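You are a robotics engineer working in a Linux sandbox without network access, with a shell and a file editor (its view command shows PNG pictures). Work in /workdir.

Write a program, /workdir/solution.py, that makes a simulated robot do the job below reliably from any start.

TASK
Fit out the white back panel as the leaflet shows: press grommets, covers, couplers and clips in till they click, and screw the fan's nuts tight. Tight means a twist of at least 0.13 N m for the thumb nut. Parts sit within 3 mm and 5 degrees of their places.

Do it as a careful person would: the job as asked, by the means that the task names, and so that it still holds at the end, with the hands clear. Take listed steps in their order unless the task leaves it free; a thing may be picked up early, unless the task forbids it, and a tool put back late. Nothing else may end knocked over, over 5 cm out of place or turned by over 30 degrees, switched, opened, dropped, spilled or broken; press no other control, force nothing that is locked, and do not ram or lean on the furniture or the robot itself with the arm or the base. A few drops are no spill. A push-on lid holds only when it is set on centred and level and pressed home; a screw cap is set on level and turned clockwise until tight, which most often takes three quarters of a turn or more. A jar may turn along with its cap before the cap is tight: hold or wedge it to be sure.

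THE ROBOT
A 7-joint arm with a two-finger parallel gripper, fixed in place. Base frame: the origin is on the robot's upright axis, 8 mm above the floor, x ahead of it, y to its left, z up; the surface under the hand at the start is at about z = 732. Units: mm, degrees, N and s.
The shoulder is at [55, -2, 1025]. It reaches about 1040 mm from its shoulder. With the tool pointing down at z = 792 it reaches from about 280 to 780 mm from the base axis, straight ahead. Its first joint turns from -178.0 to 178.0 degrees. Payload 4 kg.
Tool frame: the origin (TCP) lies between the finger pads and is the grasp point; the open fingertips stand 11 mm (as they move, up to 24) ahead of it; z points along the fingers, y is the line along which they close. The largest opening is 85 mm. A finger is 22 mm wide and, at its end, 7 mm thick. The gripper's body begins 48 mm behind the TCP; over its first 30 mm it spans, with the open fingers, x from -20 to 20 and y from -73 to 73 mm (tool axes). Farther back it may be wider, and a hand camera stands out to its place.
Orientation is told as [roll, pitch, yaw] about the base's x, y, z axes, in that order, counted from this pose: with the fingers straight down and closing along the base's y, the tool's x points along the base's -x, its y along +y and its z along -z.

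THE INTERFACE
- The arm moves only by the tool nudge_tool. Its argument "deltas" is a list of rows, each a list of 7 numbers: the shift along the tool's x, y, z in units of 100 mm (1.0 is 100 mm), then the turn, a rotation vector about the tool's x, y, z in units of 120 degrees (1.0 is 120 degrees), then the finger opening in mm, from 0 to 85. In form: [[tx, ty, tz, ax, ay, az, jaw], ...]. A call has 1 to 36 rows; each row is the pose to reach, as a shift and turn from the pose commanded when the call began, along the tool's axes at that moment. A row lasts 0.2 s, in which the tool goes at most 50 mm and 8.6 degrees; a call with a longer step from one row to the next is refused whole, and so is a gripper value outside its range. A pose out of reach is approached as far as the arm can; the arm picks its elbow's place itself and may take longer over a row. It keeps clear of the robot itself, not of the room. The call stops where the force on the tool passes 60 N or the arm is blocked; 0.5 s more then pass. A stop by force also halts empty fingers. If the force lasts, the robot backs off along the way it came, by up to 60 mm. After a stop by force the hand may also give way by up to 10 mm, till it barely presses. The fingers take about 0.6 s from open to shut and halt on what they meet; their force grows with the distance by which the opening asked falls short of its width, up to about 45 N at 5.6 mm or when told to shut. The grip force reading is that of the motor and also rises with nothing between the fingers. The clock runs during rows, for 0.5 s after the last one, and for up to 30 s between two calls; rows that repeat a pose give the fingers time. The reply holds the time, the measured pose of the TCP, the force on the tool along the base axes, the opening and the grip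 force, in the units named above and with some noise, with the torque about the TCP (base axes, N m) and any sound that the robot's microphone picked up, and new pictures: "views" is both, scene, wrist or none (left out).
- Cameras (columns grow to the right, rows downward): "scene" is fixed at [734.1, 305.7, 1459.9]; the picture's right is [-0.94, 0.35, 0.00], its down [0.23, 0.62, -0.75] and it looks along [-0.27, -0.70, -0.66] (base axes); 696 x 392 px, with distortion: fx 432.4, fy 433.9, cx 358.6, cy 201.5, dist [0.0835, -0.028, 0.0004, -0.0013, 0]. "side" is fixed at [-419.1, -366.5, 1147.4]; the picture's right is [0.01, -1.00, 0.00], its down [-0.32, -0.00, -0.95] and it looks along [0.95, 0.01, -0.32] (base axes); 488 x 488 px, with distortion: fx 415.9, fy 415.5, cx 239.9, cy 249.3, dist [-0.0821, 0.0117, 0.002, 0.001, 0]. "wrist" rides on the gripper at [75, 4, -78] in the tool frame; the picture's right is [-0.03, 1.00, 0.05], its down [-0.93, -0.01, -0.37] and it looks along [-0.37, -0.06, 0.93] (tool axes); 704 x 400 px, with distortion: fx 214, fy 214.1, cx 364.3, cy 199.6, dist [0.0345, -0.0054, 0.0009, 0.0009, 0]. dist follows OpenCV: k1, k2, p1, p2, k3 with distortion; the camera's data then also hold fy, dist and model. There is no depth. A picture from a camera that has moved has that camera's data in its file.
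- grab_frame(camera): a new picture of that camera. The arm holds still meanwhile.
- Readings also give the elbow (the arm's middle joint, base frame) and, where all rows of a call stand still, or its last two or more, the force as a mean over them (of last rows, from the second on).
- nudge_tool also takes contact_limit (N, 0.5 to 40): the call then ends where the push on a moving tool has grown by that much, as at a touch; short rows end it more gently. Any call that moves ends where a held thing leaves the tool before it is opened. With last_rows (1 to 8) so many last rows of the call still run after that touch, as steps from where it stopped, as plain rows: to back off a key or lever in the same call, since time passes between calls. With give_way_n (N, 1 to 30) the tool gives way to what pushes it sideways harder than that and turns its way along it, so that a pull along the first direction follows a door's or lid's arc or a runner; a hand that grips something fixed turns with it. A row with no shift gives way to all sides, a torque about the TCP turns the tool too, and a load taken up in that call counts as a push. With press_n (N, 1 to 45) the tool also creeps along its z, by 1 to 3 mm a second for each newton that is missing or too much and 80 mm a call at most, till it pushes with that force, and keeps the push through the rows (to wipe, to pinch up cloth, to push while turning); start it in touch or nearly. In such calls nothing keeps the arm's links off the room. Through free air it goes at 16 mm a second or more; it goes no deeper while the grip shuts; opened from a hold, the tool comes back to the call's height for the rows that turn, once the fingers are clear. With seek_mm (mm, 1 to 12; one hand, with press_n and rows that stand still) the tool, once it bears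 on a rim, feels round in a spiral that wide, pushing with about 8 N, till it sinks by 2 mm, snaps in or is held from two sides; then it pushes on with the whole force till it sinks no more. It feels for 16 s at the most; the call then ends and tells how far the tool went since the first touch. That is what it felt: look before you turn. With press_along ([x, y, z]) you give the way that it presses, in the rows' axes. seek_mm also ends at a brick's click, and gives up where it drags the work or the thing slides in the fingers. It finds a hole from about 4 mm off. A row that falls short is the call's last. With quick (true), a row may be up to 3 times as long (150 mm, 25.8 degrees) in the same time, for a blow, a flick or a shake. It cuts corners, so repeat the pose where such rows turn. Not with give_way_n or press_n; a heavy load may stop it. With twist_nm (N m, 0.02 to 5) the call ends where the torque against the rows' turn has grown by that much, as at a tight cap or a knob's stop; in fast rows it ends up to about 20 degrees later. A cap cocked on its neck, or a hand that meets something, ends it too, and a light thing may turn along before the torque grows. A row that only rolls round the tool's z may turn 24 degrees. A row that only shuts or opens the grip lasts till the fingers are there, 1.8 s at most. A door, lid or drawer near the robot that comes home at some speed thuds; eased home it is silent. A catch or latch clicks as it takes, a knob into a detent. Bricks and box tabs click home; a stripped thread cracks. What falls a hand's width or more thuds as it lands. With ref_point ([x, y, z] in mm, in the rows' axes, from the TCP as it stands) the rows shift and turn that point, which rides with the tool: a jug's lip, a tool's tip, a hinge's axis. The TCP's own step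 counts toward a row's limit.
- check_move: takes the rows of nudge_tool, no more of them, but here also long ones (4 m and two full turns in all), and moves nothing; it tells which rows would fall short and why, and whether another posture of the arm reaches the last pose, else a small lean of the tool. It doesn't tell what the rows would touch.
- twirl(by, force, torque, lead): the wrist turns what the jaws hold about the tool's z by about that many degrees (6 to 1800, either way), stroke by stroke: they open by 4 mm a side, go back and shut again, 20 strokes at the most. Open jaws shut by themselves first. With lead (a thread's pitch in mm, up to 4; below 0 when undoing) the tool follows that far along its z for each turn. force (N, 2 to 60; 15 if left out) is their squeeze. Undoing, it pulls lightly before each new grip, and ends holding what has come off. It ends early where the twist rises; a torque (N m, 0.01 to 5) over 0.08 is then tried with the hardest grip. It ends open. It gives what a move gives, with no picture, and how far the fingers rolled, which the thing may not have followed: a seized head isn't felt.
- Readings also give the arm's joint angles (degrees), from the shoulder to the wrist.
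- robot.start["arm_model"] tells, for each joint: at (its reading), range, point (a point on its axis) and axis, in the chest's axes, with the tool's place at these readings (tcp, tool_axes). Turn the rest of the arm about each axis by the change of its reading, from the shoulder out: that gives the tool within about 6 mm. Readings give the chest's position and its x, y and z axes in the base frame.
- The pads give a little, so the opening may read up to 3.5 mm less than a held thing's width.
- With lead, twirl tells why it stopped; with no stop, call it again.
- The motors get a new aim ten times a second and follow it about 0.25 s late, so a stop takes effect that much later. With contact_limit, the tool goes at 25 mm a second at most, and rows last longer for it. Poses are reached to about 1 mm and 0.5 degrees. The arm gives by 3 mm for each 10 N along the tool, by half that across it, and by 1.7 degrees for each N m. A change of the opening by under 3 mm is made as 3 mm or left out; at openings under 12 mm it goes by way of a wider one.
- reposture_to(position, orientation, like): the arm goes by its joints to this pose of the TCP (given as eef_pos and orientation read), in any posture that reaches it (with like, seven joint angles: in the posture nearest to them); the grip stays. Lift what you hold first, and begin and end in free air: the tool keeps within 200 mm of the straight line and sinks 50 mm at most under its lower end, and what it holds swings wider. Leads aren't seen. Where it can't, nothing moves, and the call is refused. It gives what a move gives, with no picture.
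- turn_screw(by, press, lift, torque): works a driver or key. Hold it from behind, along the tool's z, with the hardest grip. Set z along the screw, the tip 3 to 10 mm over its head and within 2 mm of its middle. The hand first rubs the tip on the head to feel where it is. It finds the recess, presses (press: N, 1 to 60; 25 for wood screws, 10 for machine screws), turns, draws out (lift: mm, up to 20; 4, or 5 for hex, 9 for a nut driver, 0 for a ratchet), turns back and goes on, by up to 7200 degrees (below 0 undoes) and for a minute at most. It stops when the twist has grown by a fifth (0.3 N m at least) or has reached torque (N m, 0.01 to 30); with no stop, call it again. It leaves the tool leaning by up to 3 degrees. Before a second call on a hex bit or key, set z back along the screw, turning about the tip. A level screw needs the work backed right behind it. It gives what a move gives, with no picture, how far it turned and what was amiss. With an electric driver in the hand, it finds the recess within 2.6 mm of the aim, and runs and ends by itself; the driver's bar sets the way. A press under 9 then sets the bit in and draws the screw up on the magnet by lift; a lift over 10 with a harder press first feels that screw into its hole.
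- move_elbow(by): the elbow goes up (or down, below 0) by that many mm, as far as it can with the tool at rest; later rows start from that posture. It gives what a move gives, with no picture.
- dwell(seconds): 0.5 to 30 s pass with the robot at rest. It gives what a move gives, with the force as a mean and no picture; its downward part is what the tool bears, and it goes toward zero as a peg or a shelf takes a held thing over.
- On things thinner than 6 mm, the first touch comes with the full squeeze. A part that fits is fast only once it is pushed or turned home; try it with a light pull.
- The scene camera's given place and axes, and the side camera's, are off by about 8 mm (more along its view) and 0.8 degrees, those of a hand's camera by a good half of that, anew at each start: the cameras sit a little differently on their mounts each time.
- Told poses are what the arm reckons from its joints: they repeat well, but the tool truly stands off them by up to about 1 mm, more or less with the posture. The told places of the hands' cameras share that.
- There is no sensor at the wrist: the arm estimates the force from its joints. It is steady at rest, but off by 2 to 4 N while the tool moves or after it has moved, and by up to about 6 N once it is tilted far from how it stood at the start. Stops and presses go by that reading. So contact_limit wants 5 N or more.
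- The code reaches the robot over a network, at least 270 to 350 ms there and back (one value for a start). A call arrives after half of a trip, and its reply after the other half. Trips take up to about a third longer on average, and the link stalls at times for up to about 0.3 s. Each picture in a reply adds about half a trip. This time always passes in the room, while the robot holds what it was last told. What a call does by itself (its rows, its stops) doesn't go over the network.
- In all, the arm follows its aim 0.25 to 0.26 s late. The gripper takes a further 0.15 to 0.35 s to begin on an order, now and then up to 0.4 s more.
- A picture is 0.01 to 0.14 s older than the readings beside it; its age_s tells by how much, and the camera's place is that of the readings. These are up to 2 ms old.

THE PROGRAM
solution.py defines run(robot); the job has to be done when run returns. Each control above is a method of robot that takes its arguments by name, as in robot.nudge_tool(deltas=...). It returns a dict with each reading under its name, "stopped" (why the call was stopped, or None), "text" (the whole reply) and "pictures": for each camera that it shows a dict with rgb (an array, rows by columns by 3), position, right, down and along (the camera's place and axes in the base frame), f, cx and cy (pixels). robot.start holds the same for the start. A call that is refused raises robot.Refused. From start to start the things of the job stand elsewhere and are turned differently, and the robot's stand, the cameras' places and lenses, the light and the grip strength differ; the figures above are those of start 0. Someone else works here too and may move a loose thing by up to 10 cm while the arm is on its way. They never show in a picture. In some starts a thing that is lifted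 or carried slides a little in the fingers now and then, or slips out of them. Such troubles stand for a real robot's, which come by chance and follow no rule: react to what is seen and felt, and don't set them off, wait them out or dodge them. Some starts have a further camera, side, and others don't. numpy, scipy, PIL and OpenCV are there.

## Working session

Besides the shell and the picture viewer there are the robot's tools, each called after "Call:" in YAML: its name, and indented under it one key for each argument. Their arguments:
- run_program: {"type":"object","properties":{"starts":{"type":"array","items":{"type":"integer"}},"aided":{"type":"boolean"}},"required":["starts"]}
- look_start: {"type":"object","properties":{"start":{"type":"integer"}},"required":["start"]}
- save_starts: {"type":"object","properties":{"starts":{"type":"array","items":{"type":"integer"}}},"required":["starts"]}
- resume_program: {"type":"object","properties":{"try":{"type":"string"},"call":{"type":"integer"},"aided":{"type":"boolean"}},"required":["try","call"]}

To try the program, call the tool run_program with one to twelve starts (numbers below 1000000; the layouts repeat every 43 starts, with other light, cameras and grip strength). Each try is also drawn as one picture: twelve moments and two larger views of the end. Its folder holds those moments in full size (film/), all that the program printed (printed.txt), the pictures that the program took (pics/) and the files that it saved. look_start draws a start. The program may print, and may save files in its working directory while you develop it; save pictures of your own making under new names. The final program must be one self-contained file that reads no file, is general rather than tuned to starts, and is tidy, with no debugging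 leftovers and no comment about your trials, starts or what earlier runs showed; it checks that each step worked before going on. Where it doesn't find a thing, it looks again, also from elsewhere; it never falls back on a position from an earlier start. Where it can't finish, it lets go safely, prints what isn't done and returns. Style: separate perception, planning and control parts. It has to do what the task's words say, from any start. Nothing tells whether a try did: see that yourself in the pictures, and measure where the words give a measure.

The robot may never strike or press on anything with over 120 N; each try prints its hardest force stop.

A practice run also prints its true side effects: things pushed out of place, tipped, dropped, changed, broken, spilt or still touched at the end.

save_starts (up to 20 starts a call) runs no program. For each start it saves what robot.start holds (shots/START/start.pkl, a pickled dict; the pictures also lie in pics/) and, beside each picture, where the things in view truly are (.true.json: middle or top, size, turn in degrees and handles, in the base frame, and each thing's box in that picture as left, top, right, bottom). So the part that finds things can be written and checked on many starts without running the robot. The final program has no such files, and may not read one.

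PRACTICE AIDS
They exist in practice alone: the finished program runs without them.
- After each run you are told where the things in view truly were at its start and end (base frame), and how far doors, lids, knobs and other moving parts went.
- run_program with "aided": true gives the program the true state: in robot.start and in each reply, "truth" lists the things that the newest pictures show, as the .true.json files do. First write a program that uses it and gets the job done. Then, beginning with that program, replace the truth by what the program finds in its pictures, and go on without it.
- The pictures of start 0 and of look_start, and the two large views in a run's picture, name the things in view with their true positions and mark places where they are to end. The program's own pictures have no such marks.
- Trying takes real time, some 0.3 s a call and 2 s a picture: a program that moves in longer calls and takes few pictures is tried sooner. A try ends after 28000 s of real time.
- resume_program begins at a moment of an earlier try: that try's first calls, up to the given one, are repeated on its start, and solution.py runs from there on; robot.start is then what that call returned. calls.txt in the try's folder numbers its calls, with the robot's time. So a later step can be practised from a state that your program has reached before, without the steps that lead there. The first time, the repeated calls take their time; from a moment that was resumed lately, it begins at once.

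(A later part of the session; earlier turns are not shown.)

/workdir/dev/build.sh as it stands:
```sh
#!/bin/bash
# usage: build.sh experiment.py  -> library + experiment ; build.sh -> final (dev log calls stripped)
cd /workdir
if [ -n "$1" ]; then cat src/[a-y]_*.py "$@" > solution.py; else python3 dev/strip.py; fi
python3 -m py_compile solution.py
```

```bash
cd /workdir && cat src/m_arm.py src/q_job.py src/z_run.py
```

```text
# ======================================================================================
# Control 1: the arm
# ======================================================================================


class Setback(Exception):
    """A step did not work as meant; the part has to be looked at anew."""


class Arm:
    def __init__(self, robot):
        self.robot = robot
        self.jaw = 85.0
        self.snaps = 0
        self.seat = np.eye(4)
        self.note(robot.start)

    def note(self, reply):
        self.reply = reply
        self.pose = reading_pose(reply)
        self.gap = reply["finger_gap"]
        self.force = np.array(reply.get("mean force", reply["wrist_force"]), float)
        self.snaps += any(word in str(reply.get("heard", "")) for word in ("snap", "click"))
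        return reply

    def call(self, control, **arguments):
        try:
            return getattr(self.robot, control)(**arguments)
        except self.robot.Refused as refusal:
            raise Setback(f"{control} was refused: {refusal}") from refusal

    def look(self):
        view = View(self.call("grab_frame", camera="wrist")["pictures"]["wrist"])
        view.pose = view.told @ self.seat
        view.screens = [(fingers(round(self.gap)), self.pose), (PALM, self.pose)]
        return view

    def run(self, poses, **options):
        """Go through the poses, one a row. The rows count from the pose as it reads now."""
        back = inverse(self.pose)
        rows = [[*map(float, (back @ T)[:3, 3] / 100), *map(float, turn_of(back @ T) / 120), float(self.jaw)]
                for T in poses]
        return self.note(self.call("nudge_tool", deltas=rows, views="none", **options))

    def move(self, *goals, step=35.0, rest=2, **options):
        """Go through the goals along straight lines. Returns False if something stopped the arm."""
        poses = []
        for goal in goals:
            poses += line(poses[-1] if poses else self.pose, goal, step)
        poses += [poses[-1]] * rest
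        while poses:
            count = 1
            while count < min(len(poses), 36) and norm(turn_of(inverse(self.pose) @ poses[count])) < 150:
                count += 1
            if self.run(poses[:count], **options)["stopped"]:
                return False
            poses = poses[count:]
        return True

    def trim(self, goal, within=0.22):
        """Come to the goal exactly. Each pass comes in the same way, so the joints' drag repeats."""
        aside = turn((0, 0, bearing(goal[:3, 3]))) @ (0, 1.5, 0) + 4 * UP
        for _ in range(4):
            self.run([pose(aside) @ goal] * 2 + [pose(aside / 2) @ goal] + [goal] * 2)
            if norm(self.pose[:2, 3] - goal[:2, 3]) < within:
                break

    def touch(self, goal, limit=5.0):
        """Go slowly to the goal. Returns True if the tool met something on the way."""
        return not self.move(goal, step=1.5, rest=1, contact_limit=limit)

    def press(self, force, rows=8, **options):
        """Push straight down with that force."""
        down = [float(x) for x in self.pose[:3, :3].T @ -UP]
        self.run([self.pose] * rows, press_n=float(force), press_along=down, **options)

    def bear_down(self, force):
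        """Go on from a press, a little at a time, till something clicks or the push has grown to that force."""
        snaps = self.snaps
        for _ in range(6):
            if self.snaps > snaps or norm(self.force) > force or self.run([raised(self.pose, -1.5)] * 4)["stopped"]:
                break
            log("  bear", self.pose[:3, 3], self.force, self.reply.get("heard"))

    def ease(self):
        """Take a push off, so that the tool stays where it is when the fingers open."""
        for _ in range(3):
            if self.force[2] > 4:
                self.press(1.0)

    def grip(self, jaw):
        self.jaw = float(np.clip(jaw, 0, 85))
        self.run([self.pose] * 3)

    def twirl(self, **arguments):
        """Turn what is between the fingers. Returns why that ended early, if it did."""
        reply = self.note(self.call("twirl", **arguments))
        self.jaw = self.gap
        return reply["stopped"] or ""

    def straighten(self, perch):
        """Bring the elbow back up. A wrist that has turned over is set right by way of the perch, in free air."""
        _, _, elbow, _, swivel, bend, _ = self.reply["joint angles"]
        if abs(swivel) > 75 or bend < 0:
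            self.move(raised(self.pose, max(0.0, perch[2, 3] - self.pose[2, 3])))
            angles = Rotation.from_matrix(perch[:3, :3] @ TOOL_DOWN).as_euler("xyz", degrees=True)
            self.note(self.call("reposture_to", position=perch[:3, 3].tolist(), orientation=angles.tolist(),
                                like=[float(bearing(perch[:3, 3])), 25, 0, 90, 0, 65, 0]))
        elif abs(elbow) > 20:
            self.note(self.call("move_elbow", by=200))


# ======================================================================================
# Control 3: fitting the parts
# ======================================================================================

TRIES = 9
SNAP_ZONE = 2.8
SEATED = 1.4
PRESS_FORCES = (20, 32, 45)
HARDEST_PRESS = 53.0
NUT_BORE = 6.4
NUT_PITCH = 0.7
NUT_TORQUE = 0.22


class Fitter(Surveyor):
    def __init__(self, arm):
        super().__init__(arm)
        self.hold = None
        self.snaps = 0

    # ---- taking and releasing ----

    def straddle(self, part, hold, at):
        """Bring the open fingers down on both sides of a part. Returns its pose as seen on the way."""
        arm, shape = self.arm, part.kind.shape
        arm.jaw = hold.width + PLAY
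        tips = apply(hold.tool(at), fingers(round(arm.jaw)).hull)[:, 2].min()
        above = apply(at, shape.hull)[:, 2].max() - tips + 2.5
        self.travel(backed_off(hold.tool(at), above + 10))
        view = arm.look()
        if not self.review([view], at[:3, 3]):
            raise Setback("something has been moved")
        seen, share = fit_shape([view], shape, at, (1, 1, 0.3, 0, 0, 0), self.scene.solids(part))
        log("  straddle", local(self, at), "yaw/lean %.0f %.0f" % yaw_and_lean(hold.tool(at)), "hover", share, seen[:3, 3] - at[:3, 3], arm.reply["joint angles"])
        if share > SURE and tilt_of(at) < 10:
            at = seen
        tool = hold.tool(at)
        arm.trim(backed_off(tool, above), 0.5)
        if arm.touch(tool, 8) and arm.pose[2, 3] - tool[2, 3] > 2:
            raise Setback("the fingers met something")
        return at

    def pick(self, part, hold):
        arm = self.arm
        at = self.straddle(part, hold, part.pose)
        arm.grip(0)
        log("  shut", arm.gap, hold.width, (inverse(arm.pose) @ at)[:3, 3] - hold.in_tool[:3, 3], arm.force)
        if arm.gap < 4:
            part.misgrips.append(apply(at, part.kind.shape.middle))
            raise Setback("the fingers shut on nothing")
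        if abs(arm.gap - hold.width) > 2.5 and not hold.rough:
            raise Setback("the fingers did not shut on it squarely")
        x, _, z = (inverse(arm.pose) @ at)[:3, 3]
        self.hold = Hold(pose((x, hold.in_tool[1, 3], z), hold.in_tool[:3, :3]), arm.gap, rough=hold.rough)
        arm.move(backed_off(arm.pose, max(part.kind.peg, part.entry * self.scene.entered(part, at)) + 3), step=3, rest=0)
        self.check_hold()
        self.snaps = arm.snaps

    def check_hold(self):
        if self.arm.gap < (3 if self.hold.rough else self.hold.width - 3):
            raise Setback("it left the fingers")

    def let_go(self, part):
        arm = self.arm
        arm.ease()
        part.pose, self.hold = arm.pose @ self.hold.in_tool, None
        arm.grip(arm.gap + PLAY)
        tips = apply(arm.pose, fingers(round(arm.gap)).hull)[:, 2].min()
        arm.move(backed_off(arm.pose, max(apply(part.pose, part.kind.shape.hull)[:, 2].max() - tips, 0) + 8), step=5)

    def set_down(self, part, put):
        """Put the part down by touch: at put, or straight below the hand if that is None."""
        if put is not None:
            self.travel(raised(self.hold.tool(put), 22 if self.hold.rough else 10), part, self.hold)
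        self.arm.touch(raised(self.arm.pose, -80), 6)
        log("  set down", local(self, self.arm.pose @ self.hold.in_tool), self.arm.gap, self.arm.force)
        self.let_go(part)
        part.lose(part.pose)

    # ---- putting a part in ----

    def line_up(self, part, put):
        """Over the part's place, look at how it sits in the fingers and at the panel.
        Returns its goal as it is seen from there."""
        arm, kind = self.arm, part.kind
        for _ in range(3):
            self.travel(raised(self.hold.tool(put), part.entry + 8), part, self.hold)
            self.check_hold()
            view, before = arm.look(), self.hold.in_tool
            in_tool, share = find_in_hand(view, kind, arm.pose, before)
            log("  inhand", share, in_tool[:3, 3] - before[:3, 3], turn_of(in_tool[:3, :3] @ before[:3, :3].T), arm.reply["joint angles"])
            if share < SURE - 0.13:
                raise Setback("it has turned in the fingers")
            tipped = norm(turn_of(inverse(before) @ in_tool)) > 3
            self.hold = Hold(pose(in_tool[:3, 3], (in_tool if tipped else before)[:3, :3]), self.hold.width)
            if self.plan.stance_cost(raised(self.hold.tool(put), 3), self.hold.width, self.scene.obstacles(part)) == np.inf:
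                raise Setback("it can't be put in as it is held")
            if not tipped:
                break
        screens = [*self.scene.others(part), (kind.shape, arm.pose @ self.hold.in_tool)]
        panel, share = fit_panel(view, self.scene.panel, (4, 2, 1.5), (3, 3, 1, 0.2, 0.2, 1), screens)
        seen = panel @ inverse(self.scene.panel) @ put
        log("  panel", share, (inverse(put) @ seen)[:3, 3], turn_of(inverse(put) @ seen))
        if share < 0.5:
            raise Setback("the panel is not seen where it was")
        return flat(*seen[:3, 3], yaw_of(seen))

    def lower(self, part, tool):
        """Lower the part into its hole or over its studs, feeling round where it catches.
        tool is the pose at which it would be seated. Returns how far over that it comes to rest."""
        arm = self.arm
        rest = SNAP_ZONE if part.kind.peg else part.entry - NUT_BORE + 1.2 if part.kind.name == "nut" else SEATED
        arm.move(raised(tool, part.entry + 6.5), rest=0)
        arm.trim(raised(tool, part.entry + 2.5))
        for _ in range(3):
            self.check_hold()
            arm.touch(raised(tool, -1))
            caught = arm.pose[2, 3] - tool[2, 3]
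            log("  touch h=%.1f" % caught, arm.pose[:2, 3] - tool[:2, 3], arm.force)
            self.check_hold()
            if caught < rest:
                break
            arm.press(9, rows=3, seek_mm=2.5)
            arm.ease()
            log("  seek h=%.1f" % (arm.pose[2, 3] - tool[2, 3]), arm.pose[:2, 3] - tool[:2, 3], arm.force)
            if not rest < arm.pose[2, 3] - tool[2, 3] < caught - 1.5:
                break
            tool = pose((*(arm.pose[:2, 3] - tool[:2, 3]), 0)) @ tool
        self.check_hold()
        return arm.pose[2, 3] - tool[2, 3]

    def insert(self, part, put):
        """Bring the held part into its place and let go of it. Returns that place as it was seen."""
        for _ in range(3):
            seen = self.line_up(part, put)
            height = self.lower(part, self.hold.tool(seen))
            if height < min(part.entry - 3.5, 7) or self.arm.snaps > self.snaps:
                self.let_go(part)
                part.pose = raised(seen, min(max(height, 0), part.entry - 3.5))
                return seen
            self.arm.move(raised(self.arm.pose, part.entry + 8 - height), step=4)
        raise Setback("it does not go in")

    # ---- fastening ----

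    def rest_on(self, part, put):
        """Set the fingertips on a part in its place. Returns the tool's pose for the part being fully seated."""
        arm = self.arm
        tool, arm.jaw = self.plan.press_stance(part, put)
        if tool is None:
            raise Setback("the fingertips can't be set on it")
        self.travel(raised(tool, 14))
        arm.touch(raised(tool, -4))
        log("  rest h=%.1f" % (arm.pose[2, 3] - tool[2, 3]), arm.gap, "lean %.0f" % yaw_and_lean(tool)[1], arm.pose[:2, 3] - tool[:2, 3], arm.force)
        if arm.pose[2, 3] - tool[2, 3] < -3:
            raise Setback("it is not in its place")
        return tool

    def press_home(self, part, put):
        """Press a part down with the fingertips: one with a peg until it clicks, another until it lies flat."""
        arm = self.arm
        tool = self.rest_on(part, put)
        limit = SNAP_ZONE if part.kind.peg else SEATED
        if arm.pose[2, 3] - tool[2, 3] > limit:
            arm.press(10)
            arm.ease()
            if arm.pose[2, 3] - tool[2, 3] > limit:
                raise Setback("it is stuck above its seat")
        if part.kind.peg:
            for force in PRESS_FORCES:
                if arm.snaps == self.snaps:
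                    arm.press(force, rows=10)
                    log("  press", force, "h=%.1f" % (arm.pose[2, 3] - tool[2, 3]), arm.pose[:2, 3] - tool[:2, 3], arm.force, arm.gap, arm.reply.get("heard"), arm.reply["stopped"])
            if arm.snaps == self.snaps:
                arm.bear_down(HARDEST_PRESS)
            arm.ease()
            log("  eased h=%.1f" % (arm.pose[2, 3] - tool[2, 3]), arm.force)
            if arm.snaps == self.snaps:
                raise Setback("it does not click")
        arm.move(raised(arm.pose, 12), step=5)

    def tighten(self, part, put):
        """Turn a nut down its stud until it is tight, and feel that it has come down on the guard."""
        arm = self.arm
        hold, at = self.plan.twirl_stance(part, raised(put, np.clip(part.pose[2, 3] - put[2, 3], 0, 4)))
        if at is None:
            raise Setback("the fingers can't get round it")
        at = self.straddle(part, hold, at)
        arm.grip(0)
        if abs(arm.gap - hold.width) > 2.5:
            raise Setback("the fingers did not shut on it")
        arm.press(5, rows=5)
        part.threaded = True
        for _ in range(5):
            ending = arm.twirl(by=1800, force=15, torque=NUT_TORQUE, lead=NUT_PITCH)
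            log("  twirl h=%.1f" % (arm.pose[2, 3] - hold.tool(put)[2, 3]), arm.pose[:2, 3] - hold.tool(at)[:2, 3], {k: arm.reply.get(k) for k in ("stopped", "fingers rolled", "heard", "torque", "joint angles")})
            if ending:
                break
        arm.move(raised(arm.pose, 22), step=5)
        if "torque asked for" not in ending:
            raise Setback("it does not get tight")
        arm.straighten(self.plan.perch)
        tool = self.rest_on(part, put)
        if arm.pose[2, 3] - tool[2, 3] > SEATED + 0.4:
            raise Setback("it has jammed above the guard")
        arm.move(raised(arm.pose, 12), step=5)

    # ---- the whole job ----

    def still_holding(self):
        """Give the fingers time to come to rest, and tell whether the part is still between them."""
        self.arm.grip(self.arm.jaw)
        return self.hold is not None and self.arm.gap > 3

    def recover(self, part):
        """After a setback: put down what is still held, free the hand and count the part as lost."""
        arm = self.arm
        if self.still_holding():
            self.hold.rough = True
            try:
                self.set_down(part, self.plan.aside(part, self.hold, (arm.pose @ self.hold.in_tool)[:3, :3]))
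            except Setback:
                if self.still_holding():
                    self.set_down(part, None)
        if self.hold is not None:
            part.pose, self.hold = arm.pose @ self.hold.in_tool, None
        elif arm.jaw == 0 and arm.gap > 3:
            arm.grip(arm.gap + PLAY)
        if part.pose is not None:
            part.lose(part.pose)
        arm.move(backed_off(arm.pose, 45), step=8)

    def fit(self, part):
        """Bring a part into its place and fasten it, beginning anew from wherever a setback leaves it."""
        redo = part.missed = False
        for _ in range(TRIES):
            try:
                self.locate(part)
                put = self.scene.goal(part) @ nearest_alike(part.kind, np.eye(4), inverse(self.scene.goal(part)) @ part.pose)
                if redo or not self.scene.entered(part, part.pose):
                    redo = False
                    move = self.plan.transfer(part)
                    if move is None:
                        raise Setback("no hold on it can be reached")
                    log("pick", part.name, "goal" if move.final else "stage tilt %.0f" % tilt_of(move.put), "rough" * move.hold.rough, "cost %.1f" % move.cost)
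                    self.arm.straighten(self.plan.perch)
                    self.pick(part, move.hold)
                    if not move.final:
                        self.set_down(part, move.put)
                        continue
                    put = self.insert(part, move.put)
                if part.kind.name == "nut":
                    self.tighten(part, put)
                else:
                    redo = True
                    self.press_home(part, put)
                part.pose, part.done = put, True
                return
            except Setback as setback:
                print(f"{part.name}: {setback}")
                log("SETBACK", part.name, str(setback)[:70], local(self, self.arm.pose), self.arm.gap, self.arm.reply["joint angles"])
                if part.missed:
                    return
                self.recover(part)

    def work(self):
        self.survey()
        for part in self.scene.parts:
            if all(other.done for other in self.scene.parts if other.name == part.base):
                self.fit(part)

    def leave(self):
        """Open the hand and take it well clear."""
        arm = self.arm
        if arm.gap > 3:
            arm.grip(arm.gap + PLAY)
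        if self.plan is not None:
            arm.move(raised(arm.pose, max(0.0, self.plan.perch[2, 3] - 80 - arm.pose[2, 3])), step=20)
        arm.grip(85)


def run(robot):
    fitter = Fitter(Arm(robot))
    try:
        fitter.work()
    except Setback as setback:
        print(f"Stopping: {setback}")
    fitter.leave()
    done = [part.name for part in fitter.scene.parts if part.done] if fitter.scene else []
    left = [name for name, *_ in STEPS if name not in done]
    print("Not done: " + ", ".join(left) if left else "All parts are fitted.")
```

```bash
cd /workdir && cat src/p_job.py src/k_plan.py
```

```text
# ======================================================================================
# Control 2: getting to know the bench and where the parts are
# ======================================================================================

LOOKS = ((24, 0), (-4, -26), (-4, 26))
PANEL_STANCES = ((0, 90, -90, 0), (-20, 90, 0, -18), (-30, 90, 0, 18), (-10, 90, 0, 0), (0, 90, 90, 0))
CLOSING_IN = ((165, 0.58), (135, 0.48), (150, 0.45))
FAINT_MERIT, FAIR_MERIT = 0.26, 0.33
HUNTING_SPOTS = tuple(product((-320, -110, 110, 320), (110, -20, -160)))


class Surveyor:
    def __init__(self, arm):
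        self.arm = arm
        self.scene = self.plan = None
        self.references = []

    def panel_sightings(self):
        """Rough poses of the panel: first from the pictures at the start, then from looking round."""
        arm = self.arm
        views = [View(picture) for picture in arm.robot.start["pictures"].values()]
        for heading in (-45, -90, 0, 45, 90, None):
            fits = [search_panel(view, (200, -100), 700, SEARCH_HEIGHT) for view in views]
            yield from (flat(*T[:3, 3], yaw_of(T)) for T, share in sorted(fits, key=lambda fit: -fit[1]) if share > 0.3)
            if heading is not None:
                goal = pose(apply(flat(*SHOULDER, heading), (460, 0, 40)), attitude(heading + 180, 18))
                arm.move(raised(arm.pose, goal[2, 3] - arm.pose[2, 3]), goal)
                views = [arm.look(), View(arm.call("grab_frame", camera="scene")["pictures"]["scene"])]

    def measure_panel(self, panel):
        """Look at the panel from several sides. Returns whether that gave its pose and the camera's seat."""
        arm = self.arm

        def over(y, z, yaw, lean):
            return pose(apply(panel, (0, y, z)), attitude(yaw_of(panel) + 270 + yaw, lean))

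        arm.move(over(-30, 275, -90, 0), over(-30, 170, -90, 0))
        views = [arm.look()]
        T, share = search_panel(views[0], panel[:2, 3], 60, panel[2, 3])
        if share < 0.5:
            return False
        panel, sighted = flat(*T[:3, 3], yaw_of(T)), []
        for stance in PANEL_STANCES:
            arm.move(over(*stance))
            views.append(arm.look())
            T, share = fit_panel(views[-1], panel, (20, 14, 9, 5, 3, 2, 1.5))
            if share > 0.7:
                sighted.append((views[-1], T))
        if len(sighted) < 4:
            return False
        seat, T, misfit = calibrate(*zip(*sighted))
        log("calib", len(sighted), seat[:3, 3], turn_of(seat), T[:3, 3], turn_of(T), misfit, views[0].focal)
        if misfit > 0.6:
            return False
        for view in views:
            view.pose = view.told @ seat
        arm.seat, self.references = seat, views
        self.scene = Scene(flat(*T[:3, 3], yaw_of(T)))
        self.plan = Planner(self.scene, inverse(arm.pose) @ views[-1].pose)
        return True

    def survey(self):
        """Find the panel, the leaflet and the parts on the trays."""
        if not any(self.measure_panel(panel) for panel in self.panel_sightings()):
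            raise Setback("the panel can't be found")
        scene = self.scene
        foot = find_leaflet(self.references, scene)
        if foot is not None:
            scene.leaflet = scene.leaflet_at(*foot)
        tray_views = [[view for y in (25, -60) for view in self.examine(apply(tray, (0, y, 0)), 175, [(12, 0)])]
                      for tray in scene.trays]
        find_on_trays(scene, tray_views)
        self.references += [view for views in tray_views for view in views]
        log("survey", foot, [part.name for part in scene.parts if part.pose is None])
        for view in self.references:
            view.screens += [(STUDS, scene.panel), *scene.others()]

    def approach(self, goal, part=None, hold=None):
        """Go toward the goal by a clear way. Returns whether the arm got there."""
        arm = self.arm
        way = self.plan.way(arm.pose, goal, arm.gap if hold else max(arm.gap, arm.jaw), part, hold)
        if not arm.move(*way, step=15 if hold else 35):
            raise Setback(arm.reply["stopped"])
        return norm(arm.pose[:3, 3] - goal[:3, 3]) < 6 and norm(turn_of(inverse(goal) @ arm.pose)) < 4

    def travel(self, goal, part=None, hold=None):
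        if not self.approach(goal, part, hold):
            self.plan.unreached.append(goal)
            raise Setback("the arm fell short")

    def examine(self, point, distance, looks=LOOKS):
        """Pictures of a point from several sides."""
        views = []
        for look in looks:
            tool = self.plan.vantage(point, distance, *look)
            if tool is not None:
                self.arm.straighten(self.plan.perch)
                self.arm.jaw = 85.0
                self.approach(tool)
                views.append(self.arm.look())
        return views

    def review(self, views, around):
        """Check the loose parts near a point against these views; those that aren't there count as lost.
        Returns whether all of them are there."""
        unchanged = True
        for part in self.scene.parts:
            if not part.done and part.pose is not None and norm(part.pose[:3, 3] - around) < 120:
                shape, screens = part.kind.shape, self.scene.solids(part)
                if sum(edges_in_view(view, shape, part.pose, screens) for view in views) > 60 * len(views):
                    share = fit_shape(views, shape, part.pose, upright_give(part.kind), screens)[1]
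                    log("  review", part.name, len(views), share) if share < 0.55 else None
                    if share < GONE:
                        part.lose(part.pose)
                        unchanged = False
        return unchanged

    def confirm(self, part):
        """Take a close look at a part where it is thought to be; it counts as lost if it isn't there."""
        around, shape = part.pose[:3, 3], part.kind.shape
        views = self.examine(around, 145, LOOKS[1:])
        T, share = fit_shape(views, shape, part.pose, upright_give(part.kind), self.scene.solids(part))
        log("confirm", part.name, local(self, T), share)
        if share > LIKELY:
            part.pose = T
        else:
            part.lose(part.pose)
        self.review(views, around)

    def hunt(self, part):
        """Look for a lost part, from where it was last known outward, and closer at whatever may be it;
        then once more without the references, which may show it already.
        Returns the first sure sighting, else the best fair one, as its pose (or None) and the views of it."""
        scene = self.scene
        places = [apply(scene.panel, (*spot, 0))[:2] for spot in HUNTING_SPOTS]
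        if part.lead is not None:
            places = sorted([part.lead[:2, 3], *places], key=lambda place: norm(place - part.lead[:2, 3]))
        best = (FAIR_MERIT, None, [])
        for references, place in product((self.references, []), places):
            spot = np.r_[place, scene.heights(place[None], scene.boards) + 8]
            for distance, enough in CLOSING_IN:
                views = self.examine(spot, distance)
                if len(views) < 2:
                    break
                merit, T = search(views, references, scene, part, spot)
                log("  hunt", part.name, local(self, pose(spot))[:3], len(views), merit, local(self, T) if merit > 0 else "")
                keep("hunt", self, views, name=part.name, spot=spot)
                if merit < FAINT_MERIT:
                    break
                aim, spot = spot, apply(T, part.kind.shape.middle)
                if norm(spot - aim) < 45:
                    if merit > enough:
                        return T, views
                    best = max(best, (merit, T, views), key=lambda sighting: sighting[0])
        return best[1:]

    def find(self, part):
        T, views = self.hunt(part)
        part.missed = T is None
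        if T is not None:
            part.pose = nearest_alike(part.kind, T, self.scene.goal(part) if part.lead is None else part.lead)
            if part.slot is None:
                part.slot = part.pose
                for view in self.references:
                    view.screens.append((part.kind.shape, part.pose))
            self.review(views, part.pose[:3, 3])

    def locate(self, part):
        """Make sure of where this part is, and of where any lost ones are, since they may be in the way."""
        if part.pose is not None:
            self.confirm(part)
        for lost in (part, *self.scene.parts):
            if lost.pose is None and not lost.missed:
                self.find(lost)
        if part.pose is None:
            raise Setback("it can't be found")


# ======================================================================================
# Planning 1: what the arm can reach
# ======================================================================================

SHOULDER = np.array([60.0, 0.0, 1025.0])
UPPER_ARM, FOREARM, WRIST_TO_TCP = 420.8, 314.3, 309.5
EASY_SPAN = (270.0, 714.0)


def attitude(yaw, lean=0.0):
    """The tool pointing down, its camera toward yaw + 180, leant about the closing line
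    so that the fingers point toward the camera's side."""
    return turn((0, 0, yaw)) @ TOOL_DOWN @ turn((0, lean, 0))


def bearing(position):
    return np.degrees(np.arctan2(position[1] - SHOULDER[1], position[0] - SHOULDER[0]))


def yaw_and_lean(T):
    """The tool's yaw, counted so that the last joint stays within its range, and its lean."""
    middle = bearing(T[:3, 3]) + 180
    yaw = middle + wrap(np.degrees(np.arctan2(-T[0, 1], T[1, 1])) - middle)
    return yaw, turn_of(attitude(yaw).T @ T[:3, :3])[1]


def wrist_of(T):
    return T[:3, 3] - WRIST_TO_TCP * T[:3, 2]


def strain(T):
    """How awkward this tool pose is for the arm: under 4 if it can keep its elbow up, inf if out of reach."""
    wrist = wrist_of(T)
    span = norm(wrist - SHOULDER)
    if not EASY_SPAN[0] < span < EASY_SPAN[1]:
        return np.inf
    slope = (np.arccos((wrist[2] - SHOULDER[2]) / span)
             + np.arccos((FOREARM ** 2 + span ** 2 - UPPER_ARM ** 2) / (2 * FOREARM * span)))
    hand = (turn((0, 0, bearing(wrist))) @ turn((0, np.degrees(slope), 0))).T @ T[:3, :3]
    swivel, bend, roll = np.degrees([np.arctan2(hand[1, 2], hand[0, 2]), np.arccos(np.clip(hand[2, 2], -1, 1)),
                                     np.arctan2(-hand[2, 1], hand[2, 0])])
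    if abs(swivel) < 100 and 20 < bend < 108 and abs(roll) < 150:
        return (swivel / 80) ** 2 + (roll / 110) ** 2
    sideways = abs(wrap(yaw_and_lean(T)[0] - bearing(T[:3, 3]) - 180))
    return 4 + abs(sideways - 75) / 40 if bend < 108 and sideways < 105 else np.inf


def line(start, goal, step, swing=7.5):
    """Poses from start (left out) to goal, at most step mm and swing degrees apart."""
    angles = np.array([yaw_and_lean(T) for T in (start, goal)])
    rests = np.array([turn_of(attitude(*a).T @ T[:3, :3]) for a, T in zip(angles, (start, goal))])
    shift = goal[:3, 3] - start[:3, 3]
    sweep = norm(angles[1] - angles[0]) + norm(rests[1] - rests[0])
    count = int(np.ceil(max(norm(shift) / step, sweep / swing, 1)))
    return [pose(start[:3, 3] + u * shift, attitude(*((1 - u, u) @ angles)) @ turn((1 - u, u) @ rests))
            for u in np.arange(1, count + 1) / count]


def backed_off(tool, height):
    """The tool drawn back by that height within the plane of its pads."""
    way = UP - tool[2, 1] * tool[:3, 1]
    return pose(way * height / way[2]) @ tool


# ======================================================================================
# Planning 2: holds and transfers
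# ======================================================================================

PLAY = 9.0
LEANS = (0, 7, 13, 19, 26, 33, 40, 47, 54, 62, 70, 80, 90, 100, 110, 120, 130, 140, 150, 160, 170, 180)
STAGING_SPOTS = ((0, -160), (-110, -160), (110, -160), (-225, -180), (225, -180), (-340, -180), (340, -180))
EASIEST_RADIUS = 510.0


class Hold:
    """A way to have a part in the fingers: its pose in the tool frame and its width there.
    In a rough hold the part turns as the fingers shut, so that neither is sure."""

    def __init__(self, in_tool, width, cost=0.0, rough=False):
        self.in_tool, self.width, self.cost, self.rough = in_tool, width, cost, rough

    def tool(self, part_pose):
        return part_pose @ inverse(self.in_tool)


def holds_at(kind, across, lean):
    """Holds on a part's head with the fingers at that lean to its axis, the firmest first."""
    rotation = attitude(90 - 90 * across, lean)
    width = kind.size[across]
    low, high = kind.sides
    breadth = min(kind.size[1 - across], PAD_WIDTH) if kind.period else 0
    face = np.array([x * attitude(90 - 90 * across)[:, 0] + z * UP
                     for x in np.linspace(-0.45, 0.45, 7) * breadth for z in np.linspace(low, high, 16)])
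    holds = []
    for aside in (0, -4, 4, -7, 7, -9, 9):
        for depth in (-4.5, -3, -1.5, 0, 1.2, 2.5, 3.5, 6, 9):
            tip = (low + high) / 2 * UP + rotation @ (aside, 0, depth)
            x, _, z = ((face - tip) @ rotation).T
            covered = np.mean((np.abs(x) < PAD_WIDTH / 2 - 0.7) & (z < 0))
            if covered * (high - low) > 2.6:
                tool = pose(tip - tip_reach(width) * rotation[:, 2], rotation)
                lowest = tip[2] - PAD_WIDTH / 2 * abs(rotation[2, 0])
                cramped = np.clip((1.5 if kind.peg else 3.5) - lowest, 0, 2) if abs(lean) < 35 else 0
                holds.append(Hold(inverse(tool), width, 6 * (1 - covered) + 2 * cramped + abs(aside) / 8 + across / 2))
    return sorted(holds, key=lambda hold: hold.cost)


def rough_holds(kind, T):
    """Holds that take a part from above, across its whole outline, however it lies; the firmest first."""
    middle, holds = apply(T, kind.shape.middle), []
    for yaw, lean in product(range(0, 360, 10), (0, 18, -18, 36)):
        rotation = attitude(yaw, lean)
        across = (apply(T, kind.shape.hull) - middle) @ rotation[:, 1]
        width = np.ptp(across)
        for aside, depth in product((0, -4, 4, -8, 8), (5, 2.5, 0, -2.5)):
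            tip = middle + rotation @ (aside, across.min() + width / 2, depth)
            tool = pose(tip - tip_reach(width) * rotation[:, 2], rotation)
            cost = width / 6 + abs(aside) / 3 + abs(lean) / 9 + (5 - depth) / 2 + strain(tool)
            holds.append(Hold(inverse(tool) @ T, width, cost, rough=True))
    return sorted((hold for hold in holds if hold.cost < np.inf), key=lambda hold: hold.cost)


def levelled(kind, T):
    """The same pose of a round part, turned about its axis so that its x lies level."""
    if kind.period or tilt_of(T) < 2:
        return T
    return T @ flat(0, 0, 0, np.degrees(np.arctan2(-T[2, 0], T[2, 1])))


class Transfer:
    """Take the part in that hold and bring it to put: to its goal if final, else to the bench."""

    def __init__(self, cost=np.inf, hold=None, put=None):
        self.cost, self.hold, self.put, self.final = cost, hold, put, False


class Planner:
    def __init__(self, scene, camera):
        self.scene = scene
        self.camera = camera
        self.housing = housing(camera[:3, 3])
        place = apply(scene.panel, (0, -60, 240))
        self.perch = pose(place, attitude(bearing(place) + 180))
        self.unreached = []

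    def room(self, tool, gap, obstacles):
        """The hand's clearance; its housing, known less well, has to keep 4 mm more."""
        least = clearance(fingers(round(gap)), tool, obstacles)
        return least if least < 0 else min(least, clearance(self.housing, tool, obstacles, 20) - 4)

    def stance_cost(self, tool, width, obstacles):
        """How awkward it is to open or shut the fingers there; inf if it can't be done."""
        if any(self.room(tool, gap, obstacles) < 0.6 for gap in (width, width + PLAY)):
            return np.inf
        near, *farther = (self.room(backed_off(tool, h), width + PLAY, obstacles) for h in (4, 12, 24))
        if min(farther) < 1:
            return np.inf
        failures = sum(norm(T[:3, 3] - tool[:3, 3]) < 80 and norm(turn_of(inverse(T) @ tool)) < 25 for T in self.unreached)
        return max(strain(tool), strain(raised(tool, 45))) + 1.5 * max(0.0, 4.5 - near) + 10 * failures

    def best_stance(self, hold, options, obstacles):
        """Of the options (least possible cost, extra cost, part pose), the cheapest and its cost."""
        best = (np.inf, None)
        for bound, extra, T in options:
            if bound >= best[0]:
                break
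            cost = extra + self.stance_cost(hold.tool(T), hold.width, obstacles)
            if cost < best[0]:
                best = (cost, T)
        return best

    def link(self, part, puts, steepest):
        """The best transfer of a part, as it lies, to one of the puts (extra cost, pose)."""
        kind, obstacles = part.kind, self.scene.obstacles(part)
        start = levelled(kind, part.pose)
        if kind.period:
            cases = [([(0.0, start @ S)], [(extra, T @ S) for extra, T in puts]) for S in kind.symmetries]
        else:
            cases = [([(0.0, start @ S) for S in kind.symmetries], puts)]

        def options(hold, poses):
            tools = [(extra, T, hold.tool(T)) for extra, T in poses]
            costs = [(extra + (1 + tool[2, 2]) * 6 + (tool[2, 1] * 4) ** 2, T, tool) for extra, T, tool in tools
                     if tool[2, 2] < -0.45 and abs(tool[2, 1]) < 0.65]
            bounds = [(extra + strain(tool), extra, T) for extra, T, tool in costs]
            return sorted((option for option in bounds if option[0] < np.inf), key=lambda option: option[0])

        queue = []
        for lean in {side * lean for lean in LEANS if lean <= steepest for side in (1, -1)}:
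            for across, case in product((0, 1) if kind.period == 180 else (0,), cases):
                holds = holds_at(kind, across, lean)
                ends = [options(hold, poses) for hold in holds[:1] for poses in case]
                if holds and all(ends):
                    queue += [(hold.cost + ends[0][0][0] + ends[1][0][0], hold, ends) for hold in holds]
        best = Transfer()
        for bound, hold, ends in sorted(queue, key=lambda item: item[0]):
            if bound >= best.cost:
                break
            put_cost, put = self.best_stance(hold, ends[1][:8], obstacles)
            if put_cost < np.inf:
                pick_cost, pick = self.best_stance(hold, ends[0], obstacles)
                if hold.cost + put_cost + pick_cost < best.cost:
                    own = inverse(pick) @ part.pose
                    best = Transfer(hold.cost + put_cost + pick_cost, Hold(hold.in_tool @ own, hold.width), put @ own)
        return best

    def stagings(self, part, rotations):
        """Poses in which the part would rest on a free stretch of the bench, turned any way about the upright."""
        kind, others = part.kind, self.scene.others(part)
        place = min((apply(self.scene.panel, (*spot, BENCH_LEVEL)) for spot in STAGING_SPOTS),
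                    key=lambda place: (any(norm((T[:3, 3] - place)[:2]) < 80 for _, T in others),
                                       abs(norm((place - SHOULDER)[:2]) - EASIEST_RADIUS)))
        return [pose(place - (kind.shape.hull @ rotation[2]).min() * UP, turn((0, 0, yaw)) @ rotation)
                for rotation in rotations for yaw in bearing(place) + np.arange(0, 360, 15)]

    def transfer(self, part):
        """The next move for a part: to its goal if that can be done in one hold, if possible the same way round;
        else to the bench: upright, or lying so that it can be set upright from there, or at least as it is."""
        kind, goal = part.kind, self.scene.goal(part)

        def turned(T):
            return abs(wrap(yaw_of(T) - yaw_of(goal))) / 90 if kind.period else 0.0

        direct = self.link(part, [(5 * min(turned(goal @ S), 1), goal @ S) for S in kind.symmetries], 35)
        direct.final = True
        if direct.cost < 14:
            return direct
        upright = self.link(part, [(turned(T), T) for T in self.stagings(part, [np.eye(3)])], 180)
        if min(direct.cost, upright.cost) < np.inf:
            return direct if direct.cost < upright.cost + 6 else upright
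        sides = [turn((tilt, 0, 0)) @ turn((0, 0, yaw)) for tilt in (78, 90) for yaw in (0, 90, 180, 270)]
        puts = [(6 * abs(turn((0, 0, bearing(T[:3, 3])))[:, 0] @ T[:3, 2] + 0.2) + (tilt_of(T) - 78) / 6, T)
                for T in self.stagings(part, sides)]
        lying = self.link(part, puts, 180)
        if lying.cost < np.inf:
            return lying
        obstacles = self.scene.obstacles(part)
        for hold in rough_holds(kind, part.pose):
            if self.stance_cost(hold.tool(part.pose), hold.width, obstacles) < np.inf:
                put = self.aside(part, hold, part.pose[:3, :3])
                if put is not None:
                    return Transfer(hold.cost, hold, put)
        return None

    def press_stance(self, part, put):
        """The tool pose and opening with which the fingertips stand on the middle of a seated part."""
        kind, obstacles = part.kind, self.scene.obstacles(part)
        gap = kind.bore + 0.5 if kind.bore else 14.0 if min(kind.size) > 30 else 0.0
        options = []
        for lean in (0, 7, 13, 19, 26):
            for yaw in np.arange(0, 360, 90 if kind.period else 15):
                rotation = attitude(yaw_of(put) + yaw, lean)
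                low_edge = (-PAD_WIDTH / 2 * (lean > 0), 0, tip_reach(gap))
                tool = pose(apply(put, (0, 0, kind.top)) - rotation @ low_edge, rotation)
                if strain(tool) < np.inf:
                    options.append((lean / 3 + self.stance_cost(tool, gap, obstacles), tool))
            if any(cost < np.inf for cost, _ in options):
                return min(options, key=lambda option: option[0])[1], gap
        return None, gap

    def twirl_stance(self, part, put):
        """The upright hold, and the nut's pose in it, for turning a nut that sits on its stud at put.
        A stroke is half a turn; it has to be clear of things, and should lie in the middle of the wrist's range."""
        hold, obstacles = holds_at(part.kind, 0, 0)[0], self.scene.obstacles(part)
        for T in sorted((put @ S for S in part.kind.symmetries),
                        key=lambda T: abs(wrap(yaw_and_lean(hold.tool(T))[0] - bearing(T[:3, 3]) - 265))):
            stroke = [hold.tool(T @ flat(0, 0, 0, -angle)) for angle in range(0, 181, 20)]
            if all(self.room(tool, hold.width + PLAY, obstacles) > 0.6 for tool in stroke):
                return hold, T
        return hold, None

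    def aside(self, part, hold, rotation):
        """Where on the bench a part that is held so, and turned so, can be put down."""
        options = [(0.0, norm(turn_of(T[:3, :3] @ rotation.T)) / 90, T) for T in self.stagings(part, [rotation])]
        return self.best_stance(hold, options, self.scene.obstacles(part))[1]

    # ---- ways ----

    def way(self, start, goal, gap, part=None, hold=None):
        """Waypoints from start to goal. Where the wrist would pass too near the shoulder, the hand turns upright."""
        stops = [start, goal]
        if min(norm(wrist_of(T) - SHOULDER) for T in line(start, goal, 20)) < EASY_SPAN[0] - 10:
            stops[1:1] = [pose(T[:3, 3] + 70 * UP, attitude(yaw_and_lean(T)[0])) for T in stops]
        return [T for ends in zip(stops, stops[1:]) for T in self.leg(*ends, gap, part, hold)]

    def leg(self, start, goal, gap, part, hold):
        """Waypoints that rise no more than it takes to keep the hand, and the part in it, clear of things.
        While a part is lost, they keep over the height that it may reach."""
        obstacles = self.scene.obstacles(part if hold else None)
        if any(other.pose is None for other in self.scene.parts):
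            obstacles.append((ANYWHERE, self.scene.panel))
        steps = [start] + line(start, goal, 8, 6)

        def clear(T):
            if hold is None:
                return self.room(T, gap, obstacles) > 9
            return (self.room(T, gap, obstacles) > 6
                    and clearance(part.kind.shape, T @ hold.in_tool, obstacles) > (14 if hold.rough else 6))

        def climb(poses):
            height, heights = poses[0][2, 3], []
            for T in poses:
                while height < max(start[2, 3], goal[2, 3]) + 250 and not clear(raised(T, height - T[2, 3])):
                    height += 3
                heights.append(height)
            return np.array(heights)

        needed = np.minimum(climb(steps), climb(steps[::-1])[::-1])
        needed[[0, -1]] = np.maximum(needed[[0, -1]], (start[2, 3], goal[2, 3]))
        apart = np.abs(np.subtract.outer(*[np.arange(len(steps))] * 2))
        heights = np.max(needed - 6.0 * np.maximum(apart - 1, 0), axis=1)
        bends = np.r_[True, np.abs(np.diff(heights, 2)) > 0.01, True]
        return [raised(T, height - T[2, 3]) for T, height, bend in zip(steps, heights, bends) if bend] + [goal]

    def vantage(self, point, distance, beyond, aside):
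        """A tool pose from which the hand camera sees a point from about that distance, its line of sight
        tilted by about those degrees: to beyond the point, as seen from the robot, and to one side."""
        yaw, options = bearing(point), []
        for more, off in product((0, 25, 55), (0, -10, 10, -22, 22, -36, 36)):
            lens = point + (distance + more) * turn((0, 0, yaw)) @ turn((aside, 0, 0)) @ turn((0, beyond + off, 0)) @ UP
            for roll, lean in product((0, -35, 35, -70, 70), (0, -10, 10, -20, 20, 30)):
                rotation = attitude(yaw + 180 + roll, lean)
                tool = pose(lens - rotation @ self.camera[:3, 3], rotation)
                x, y, z = apply(inverse(tool @ self.camera), point)
                if abs(x) < 0.8 * z and -0.5 * z < y < 0.2 * z:
                    cost = (x / z / 0.6) ** 2 + ((y / z + 0.15) / 0.3) ** 2 + abs(off) / 5 + more / 25 + abs(roll) / 50
                    options.append((cost, tool))
        for _, tool in sorted(options, key=lambda option: option[0]):
            if strain(tool) < 1.2 and self.room(tool, 85, self.scene.obstacles()) > 14:
                return tool
        return None
```

```bash
cd /workdir && cat dev/xdev.py dev/xfull.py dev/x8.py dev/x9.py dev/ev.sh dev/strip.py dev/ed.py
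```

```text
import pickle, copy, time
np.set_printoptions(suppress=True,precision=2,linewidth=250)
LOG=[]; KEPT=[]
def log(*a):
    LOG.append('[%d] '%len(Rec.calls)+' '.join(('%.2f'%x if isinstance(x,float) else str(x)) for x in a))
def local(F,T):
    D=inverse(F.scene.panel)@T
    return [round(float(x),1) for x in (*D[:3,3],yaw_of(D),tilt_of(D))]
def keep(tag,F,views,**more):
    last=[c[2] for c in Rec.calls if c[0]=='grab_frame'][-len(views):] if views else []
    KEPT.append(dict(tag=tag,call=len(Rec.calls),panel=F.scene.panel,leaflet=F.scene.leaflet[1],camera=F.plan.camera,seat=F.arm.seat,
        parts=[(p.name,p.pose,p.slot,p.lead,p.done) for p in F.scene.parts],
        refs=[(v.source,v.pose,v.screens[0][1],v.gap) for v in F.references],views=[(v.source,v.pose,v.screens[0][1],v.gap) for v in views],truth=[r.get('truth') for r in last],**more))
_look=Arm.look
def _look2(s):
    v=_look(s); v.source=Rec.calls[-1][2]['pictures']['wrist']; v.gap=s.gap; return v
Arm.look=_look2
class Rec:
    calls=[]
    def __init__(s,robot): s.robot=robot; s.start=robot.start; s.Refused=robot.Refused
    def __getattr__(s,name):
        def call(**k):
            try: r=getattr(s.robot,name)(**k)
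            except s.Refused as e:
                Rec.calls.append((name,k,str(e))); log('REFUSED',name,str(e)); raise
            Rec.calls.append((name,k,dict(r)))
            if r.get('heard') and r['heard']!='snap': log('HEARD',r['heard'])
            if r.get('stopped') and 'left the tool' in r['stopped']: log('LEFT',r['stopped'][:50])
            return r
        return call
def recorded(robot,job):
    import traceback
    try: job(Rec(robot))
    except Exception: log('CRASH',traceback.format_exc()); print(traceback.format_exc()[-600:])
    finally:
        open('log.txt','w').write('\n'.join(LOG)+'\n')
        blob=pickle.dumps((dict(robot.start),Rec.calls,KEPT))
        for i in range(0,len(blob),38000000): open('rec%d.bin'%(i//38000000),'wb').write(blob[i:i+38000000])
_run=run
def run(robot): recorded(robot,_run)
def bear_test(robot):
    F=Fitter(Arm(robot)); arm=F.arm
    F.survey()
    P={p.name:p for p in F.scene.parts}
    for n in ('video coupler','clip 1','small grommet'):
        part=P[n]
        F.fit(part)
        tool=F.rest_on(part,part.pose)
        arm.press(45,rows=10); log('P45',arm.force,arm.pose[:3,3]-tool[:3,3])
        arm.press(45,rows=10); log('P45',arm.force,arm.pose[:3,3]-tool[:3,3])
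        arm.bear_down(HARDEST_PRESS)
        arm.ease(); log('eased',arm.force,arm.pose[:3,3]-tool[:3,3])
        arm.move(raised(arm.pose,12),step=5)
    arm.move(raised(arm.pose,100))
    log('before',arm.reply['joint angles'])
    arm.reply=dict(arm.reply); arm.reply['joint angles']=[0,0,0,0,100,0,0]
    arm.straighten(F.plan.perch)
    log('after',arm.reply['joint angles'],arm.pose[:3,3]-F.plan.perch[:3,3],turn_of(inverse(F.plan.perch)@arm.pose),arm.reply['text'][:300])
    arm.reply=dict(arm.reply); arm.reply['joint angles']=[0,0,30,0,0,10,0]
    arm.straighten(F.plan.perch)
    log('after',arm.reply['joint angles'],arm.pose[:3,3]-F.plan.perch[:3,3],arm.reply['text'][:300])
    F.leave()
def run(robot): recorded(robot,bear_test)
import random
class Sabo:
    def __init__(s,robot):
        s.robot=robot; s.start=robot.start; s.Refused=robot.Refused; s.F=None; s.rng=random.Random(int(abs(sum(robot.start['pictures']['scene']['position']))*1000)); s.left=[]
    def __getattr__(s,name): return getattr(s.robot,name)
    def nudge_tool(s,deltas,**k):
        F=s.F
        if F and F.hold is not None and F.cur in s.left and len(deltas)>8 and 'contact_limit' not in k and 'press_n' not in k:
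            s.left.remove(F.cur)
            n=s.rng.randint(2,len(deltas))
            r=s.robot.nudge_tool(deltas=deltas[:n],**k)
            s.robot.nudge_tool(deltas=[[0]*6+[min(85,r['finger_gap']+7)]]*2,views='none')
            r=dict(s.robot.nudge_tool(deltas=[[0]*6+[0]]*3,views='none')); r['stopped']='SABO the held thing left the tool'
            log('SABO',F.cur,local(F,reading_pose(r)@F.hold.in_tool))
            return r
        return s.robot.nudge_tool(deltas=deltas,**k)
def sabo_test(robot):
    S=Sabo(robot); F=Fitter(Arm(S)); S.F=F; F.cur=None
    S.left=S.rng.sample([n for n,*_ in STEPS],5)
    fit=F.fit
    def fit2(part):
        F.cur=part.name; fit(part)
    F.fit=fit2
    try: F.work()
    except Setback as e: print('Stopping',e)
    F.leave()
    print('NOT DONE',[p.name for p in F.scene.parts if not p.done])
_print=print
def print(*a):
    if not any('SABO' in str(x) for x in a): _print(*[str(x)[:100] for x in a])
def run(robot): recorded(robot,sabo_test)
#!/bin/bash
# events of a run
for d in /workdir/runs/$1_start*; do echo "== ${d##*_}"; grep -E "survey.*'|hunt.* 0\.[2-9]|SETBACK|review|LEFT|HEARD|REFUSED|CRASH|stage|press 45|SABO" $d/log.txt | sed 's/np.float64//g; s/stopped in row//' | cut -c1-${2:-150}; done
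import ast,glob,sys
src=''.join(open(f).read() for f in sorted(glob.glob('/workdir/src/[a-z]_*.py')))
tree=ast.parse(src); drop=set()
def isdev(v):
    if isinstance(v,ast.IfExp): v=v.body
    return isinstance(v,ast.Call) and isinstance(v.func,ast.Name) and v.func.id in('log','keep')
for n in ast.walk(tree):
    if isinstance(n,ast.Expr) and isdev(n.value): drop|=set(range(n.lineno,n.end_lineno+1))
out=''.join(l for i,l in enumerate(src.splitlines(True),1) if i not in drop)
open('/workdir/solution.py','w').write(out)
# unused names
tree=ast.parse(out)
loads=[n.id for n in ast.walk(tree) if isinstance(n,ast.Name) and isinstance(n.ctx,ast.Load)]+[n.attr for n in ast.walk(tree) if isinstance(n,ast.Attribute) and isinstance(n.ctx,ast.Load)]
for n in ast.walk(tree):
    if isinstance(n,(ast.FunctionDef,ast.ClassDef)) and n.name not in loads and not n.name.startswith('__'): print('unused def',n.name)
    if isinstance(n,ast.Attribute) and isinstance(n.ctx,ast.Store) and n.attr not in loads: print('unused attr',n.attr)
    if isinstance(n,ast.FunctionDef):
        ld={m.id for m in ast.walk(n) if isinstance(m,ast.Name) and isinstance(m.ctx,ast.Load)}
        for m in ast.walk(n):
            if isinstance(m,ast.Name) and isinstance(m.ctx,ast.Store) and m.id not in ld and m.id!='_': print('unused local',n.name,m.id)
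        for a in n.args.args:
            if a.arg not in ld and a.arg!='self': print('unused arg',n.name,a.arg)
for n in tree.body:
    if isinstance(n,ast.Assign):
        for t in ast.walk(n):
            if isinstance(t,ast.Name) and isinstance(t.ctx,ast.Store) and t.id not in loads: print('unused const',t.id)
import builtins
defined={n.id for n in ast.walk(tree) if isinstance(n,ast.Name) and isinstance(n.ctx,ast.Store)}|{n.name for n in ast.walk(tree) if isinstance(n,(ast.FunctionDef,ast.ClassDef,ast.ExceptHandler))}|{n.arg for n in ast.walk(tree) if isinstance(n,ast.arg)}|{(n.asname or n.name) for n in ast.walk(tree) if isinstance(n,ast.alias)}|set(dir(builtins))
print('undefined',{n.id for n in ast.walk(tree) if isinstance(n,ast.Name)}-defined)
print(len(out.splitlines()),'lines; longest',max(map(len,out.splitlines())))
def sub(path,old,new,count=1):
    path='/workdir/'+path
    s=open(path).read(); assert s.count(old)>=1,(path,old); open(path,'w').write(s.replace(old,new,count))
def between(path,start,end,new):
    path='/workdir/'+path
    s=open(path).read(); a=s.index(start); b=s.index(end,a) if end else len(s); open(path,'w').write(s[:a]+new+s[b:])
```

```bash
cd /workdir && dev/build.sh src/z_run.py dev/xdev.py dev/x8.py && echo built; df -h /workdir | tail -1; du -sh runs
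```

```text
built
/dev/vda        252G  5.4G   76G   7% /
3.0G	runs
```

Call:
run_program:
  starts: [10]
  aided: true

```text
start 10: the program ran to its end; ended at 309 s after 141 calls; force stops 2, the hardest at 61 N; side effects: none; picture: runs/016_start10/film.png
truly, at the start (base frame, mm): cooling fan middle [314.0, -542.0, 763.0], turned -140.0 degrees; fan guard middle [254.0, -586.0, 760.0], turned -132.0 degrees; large grommet middle [642.0, -64.0, 754.0], turned -125.0 degrees; small grommet middle [593.0, -135.0, 754.0], turned -125.0 degrees; large grommet cover middle [572.0, -16.0, 757.0], turned -125.0 degrees; small grommet cover middle [523.0, -87.0, 757.0], turned -125.0 degrees; aerial coupler middle [522.0, 34.0, 758.0], turned -125.0 degrees; network coupler middle [490.0, -11.0, 756.0], turned -125.0 degrees; video coupler middle [458.0, -57.0, 756.0], turned -125.0 degrees; cable clip middle [197.0, -435.0, 759.0], turned -125.0 degrees; cable clip middle [166.0, -480.0, 759.0], turned -125.0 degrees; cable clip middle [134.0, -525.0, 759.0], turned -125.0 degrees; thumb nut middle [264.0, -506.0, 762.0], turned -33.0 degrees; thumb nut middle [191.0, -549.0, 762.0], turned -126.0 degrees; back panel middle [406.0, -300.0, 779.0], turned -125.0 degrees; leaflet middle [580.0, -431.0, 872.0], turned -128.0 degrees
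truly, at the end (base frame, mm): cooling fan middle [314.0, -542.0, 763.0], turned -140.0 degrees; fan guard middle [254.0, -586.0, 760.0], turned -132.0 degrees; large grommet middle [642.0, -64.0, 754.0], turned -125.0 degrees; small grommet middle [441.0, -299.0, 766.0], turned -140.0 degrees; large grommet cover middle [572.0, -16.0, 757.0], turned -125.0 degrees; small grommet cover middle [523.0, -87.0, 757.0], turned -125.0 degrees; aerial coupler middle [522.0, 34.0, 758.0], turned -125.0 degrees; network coupler middle [490.0, -11.0, 756.0], turned -125.0 degrees; video coupler middle [378.0, -265.0, 768.0], turned -125.0 degrees; cable clip middle [197.0, -435.0, 759.0], turned -125.0 degrees; cable clip middle [348.0, -302.0, 771.0], turned -125.0 degrees; cable clip middle [134.0, -525.0, 759.0], turned -125.0 degrees; thumb nut middle [264.0, -506.0, 762.0], turned -33.0 degrees; thumb nut middle [191.0, -549.0, 762.0], turned -126.0 degrees; back panel middle [406.0, -300.0, 779.0], turned -125.0 degrees; leaflet middle [580.0, -431.0, 872.0], turned -128.0 degrees
```

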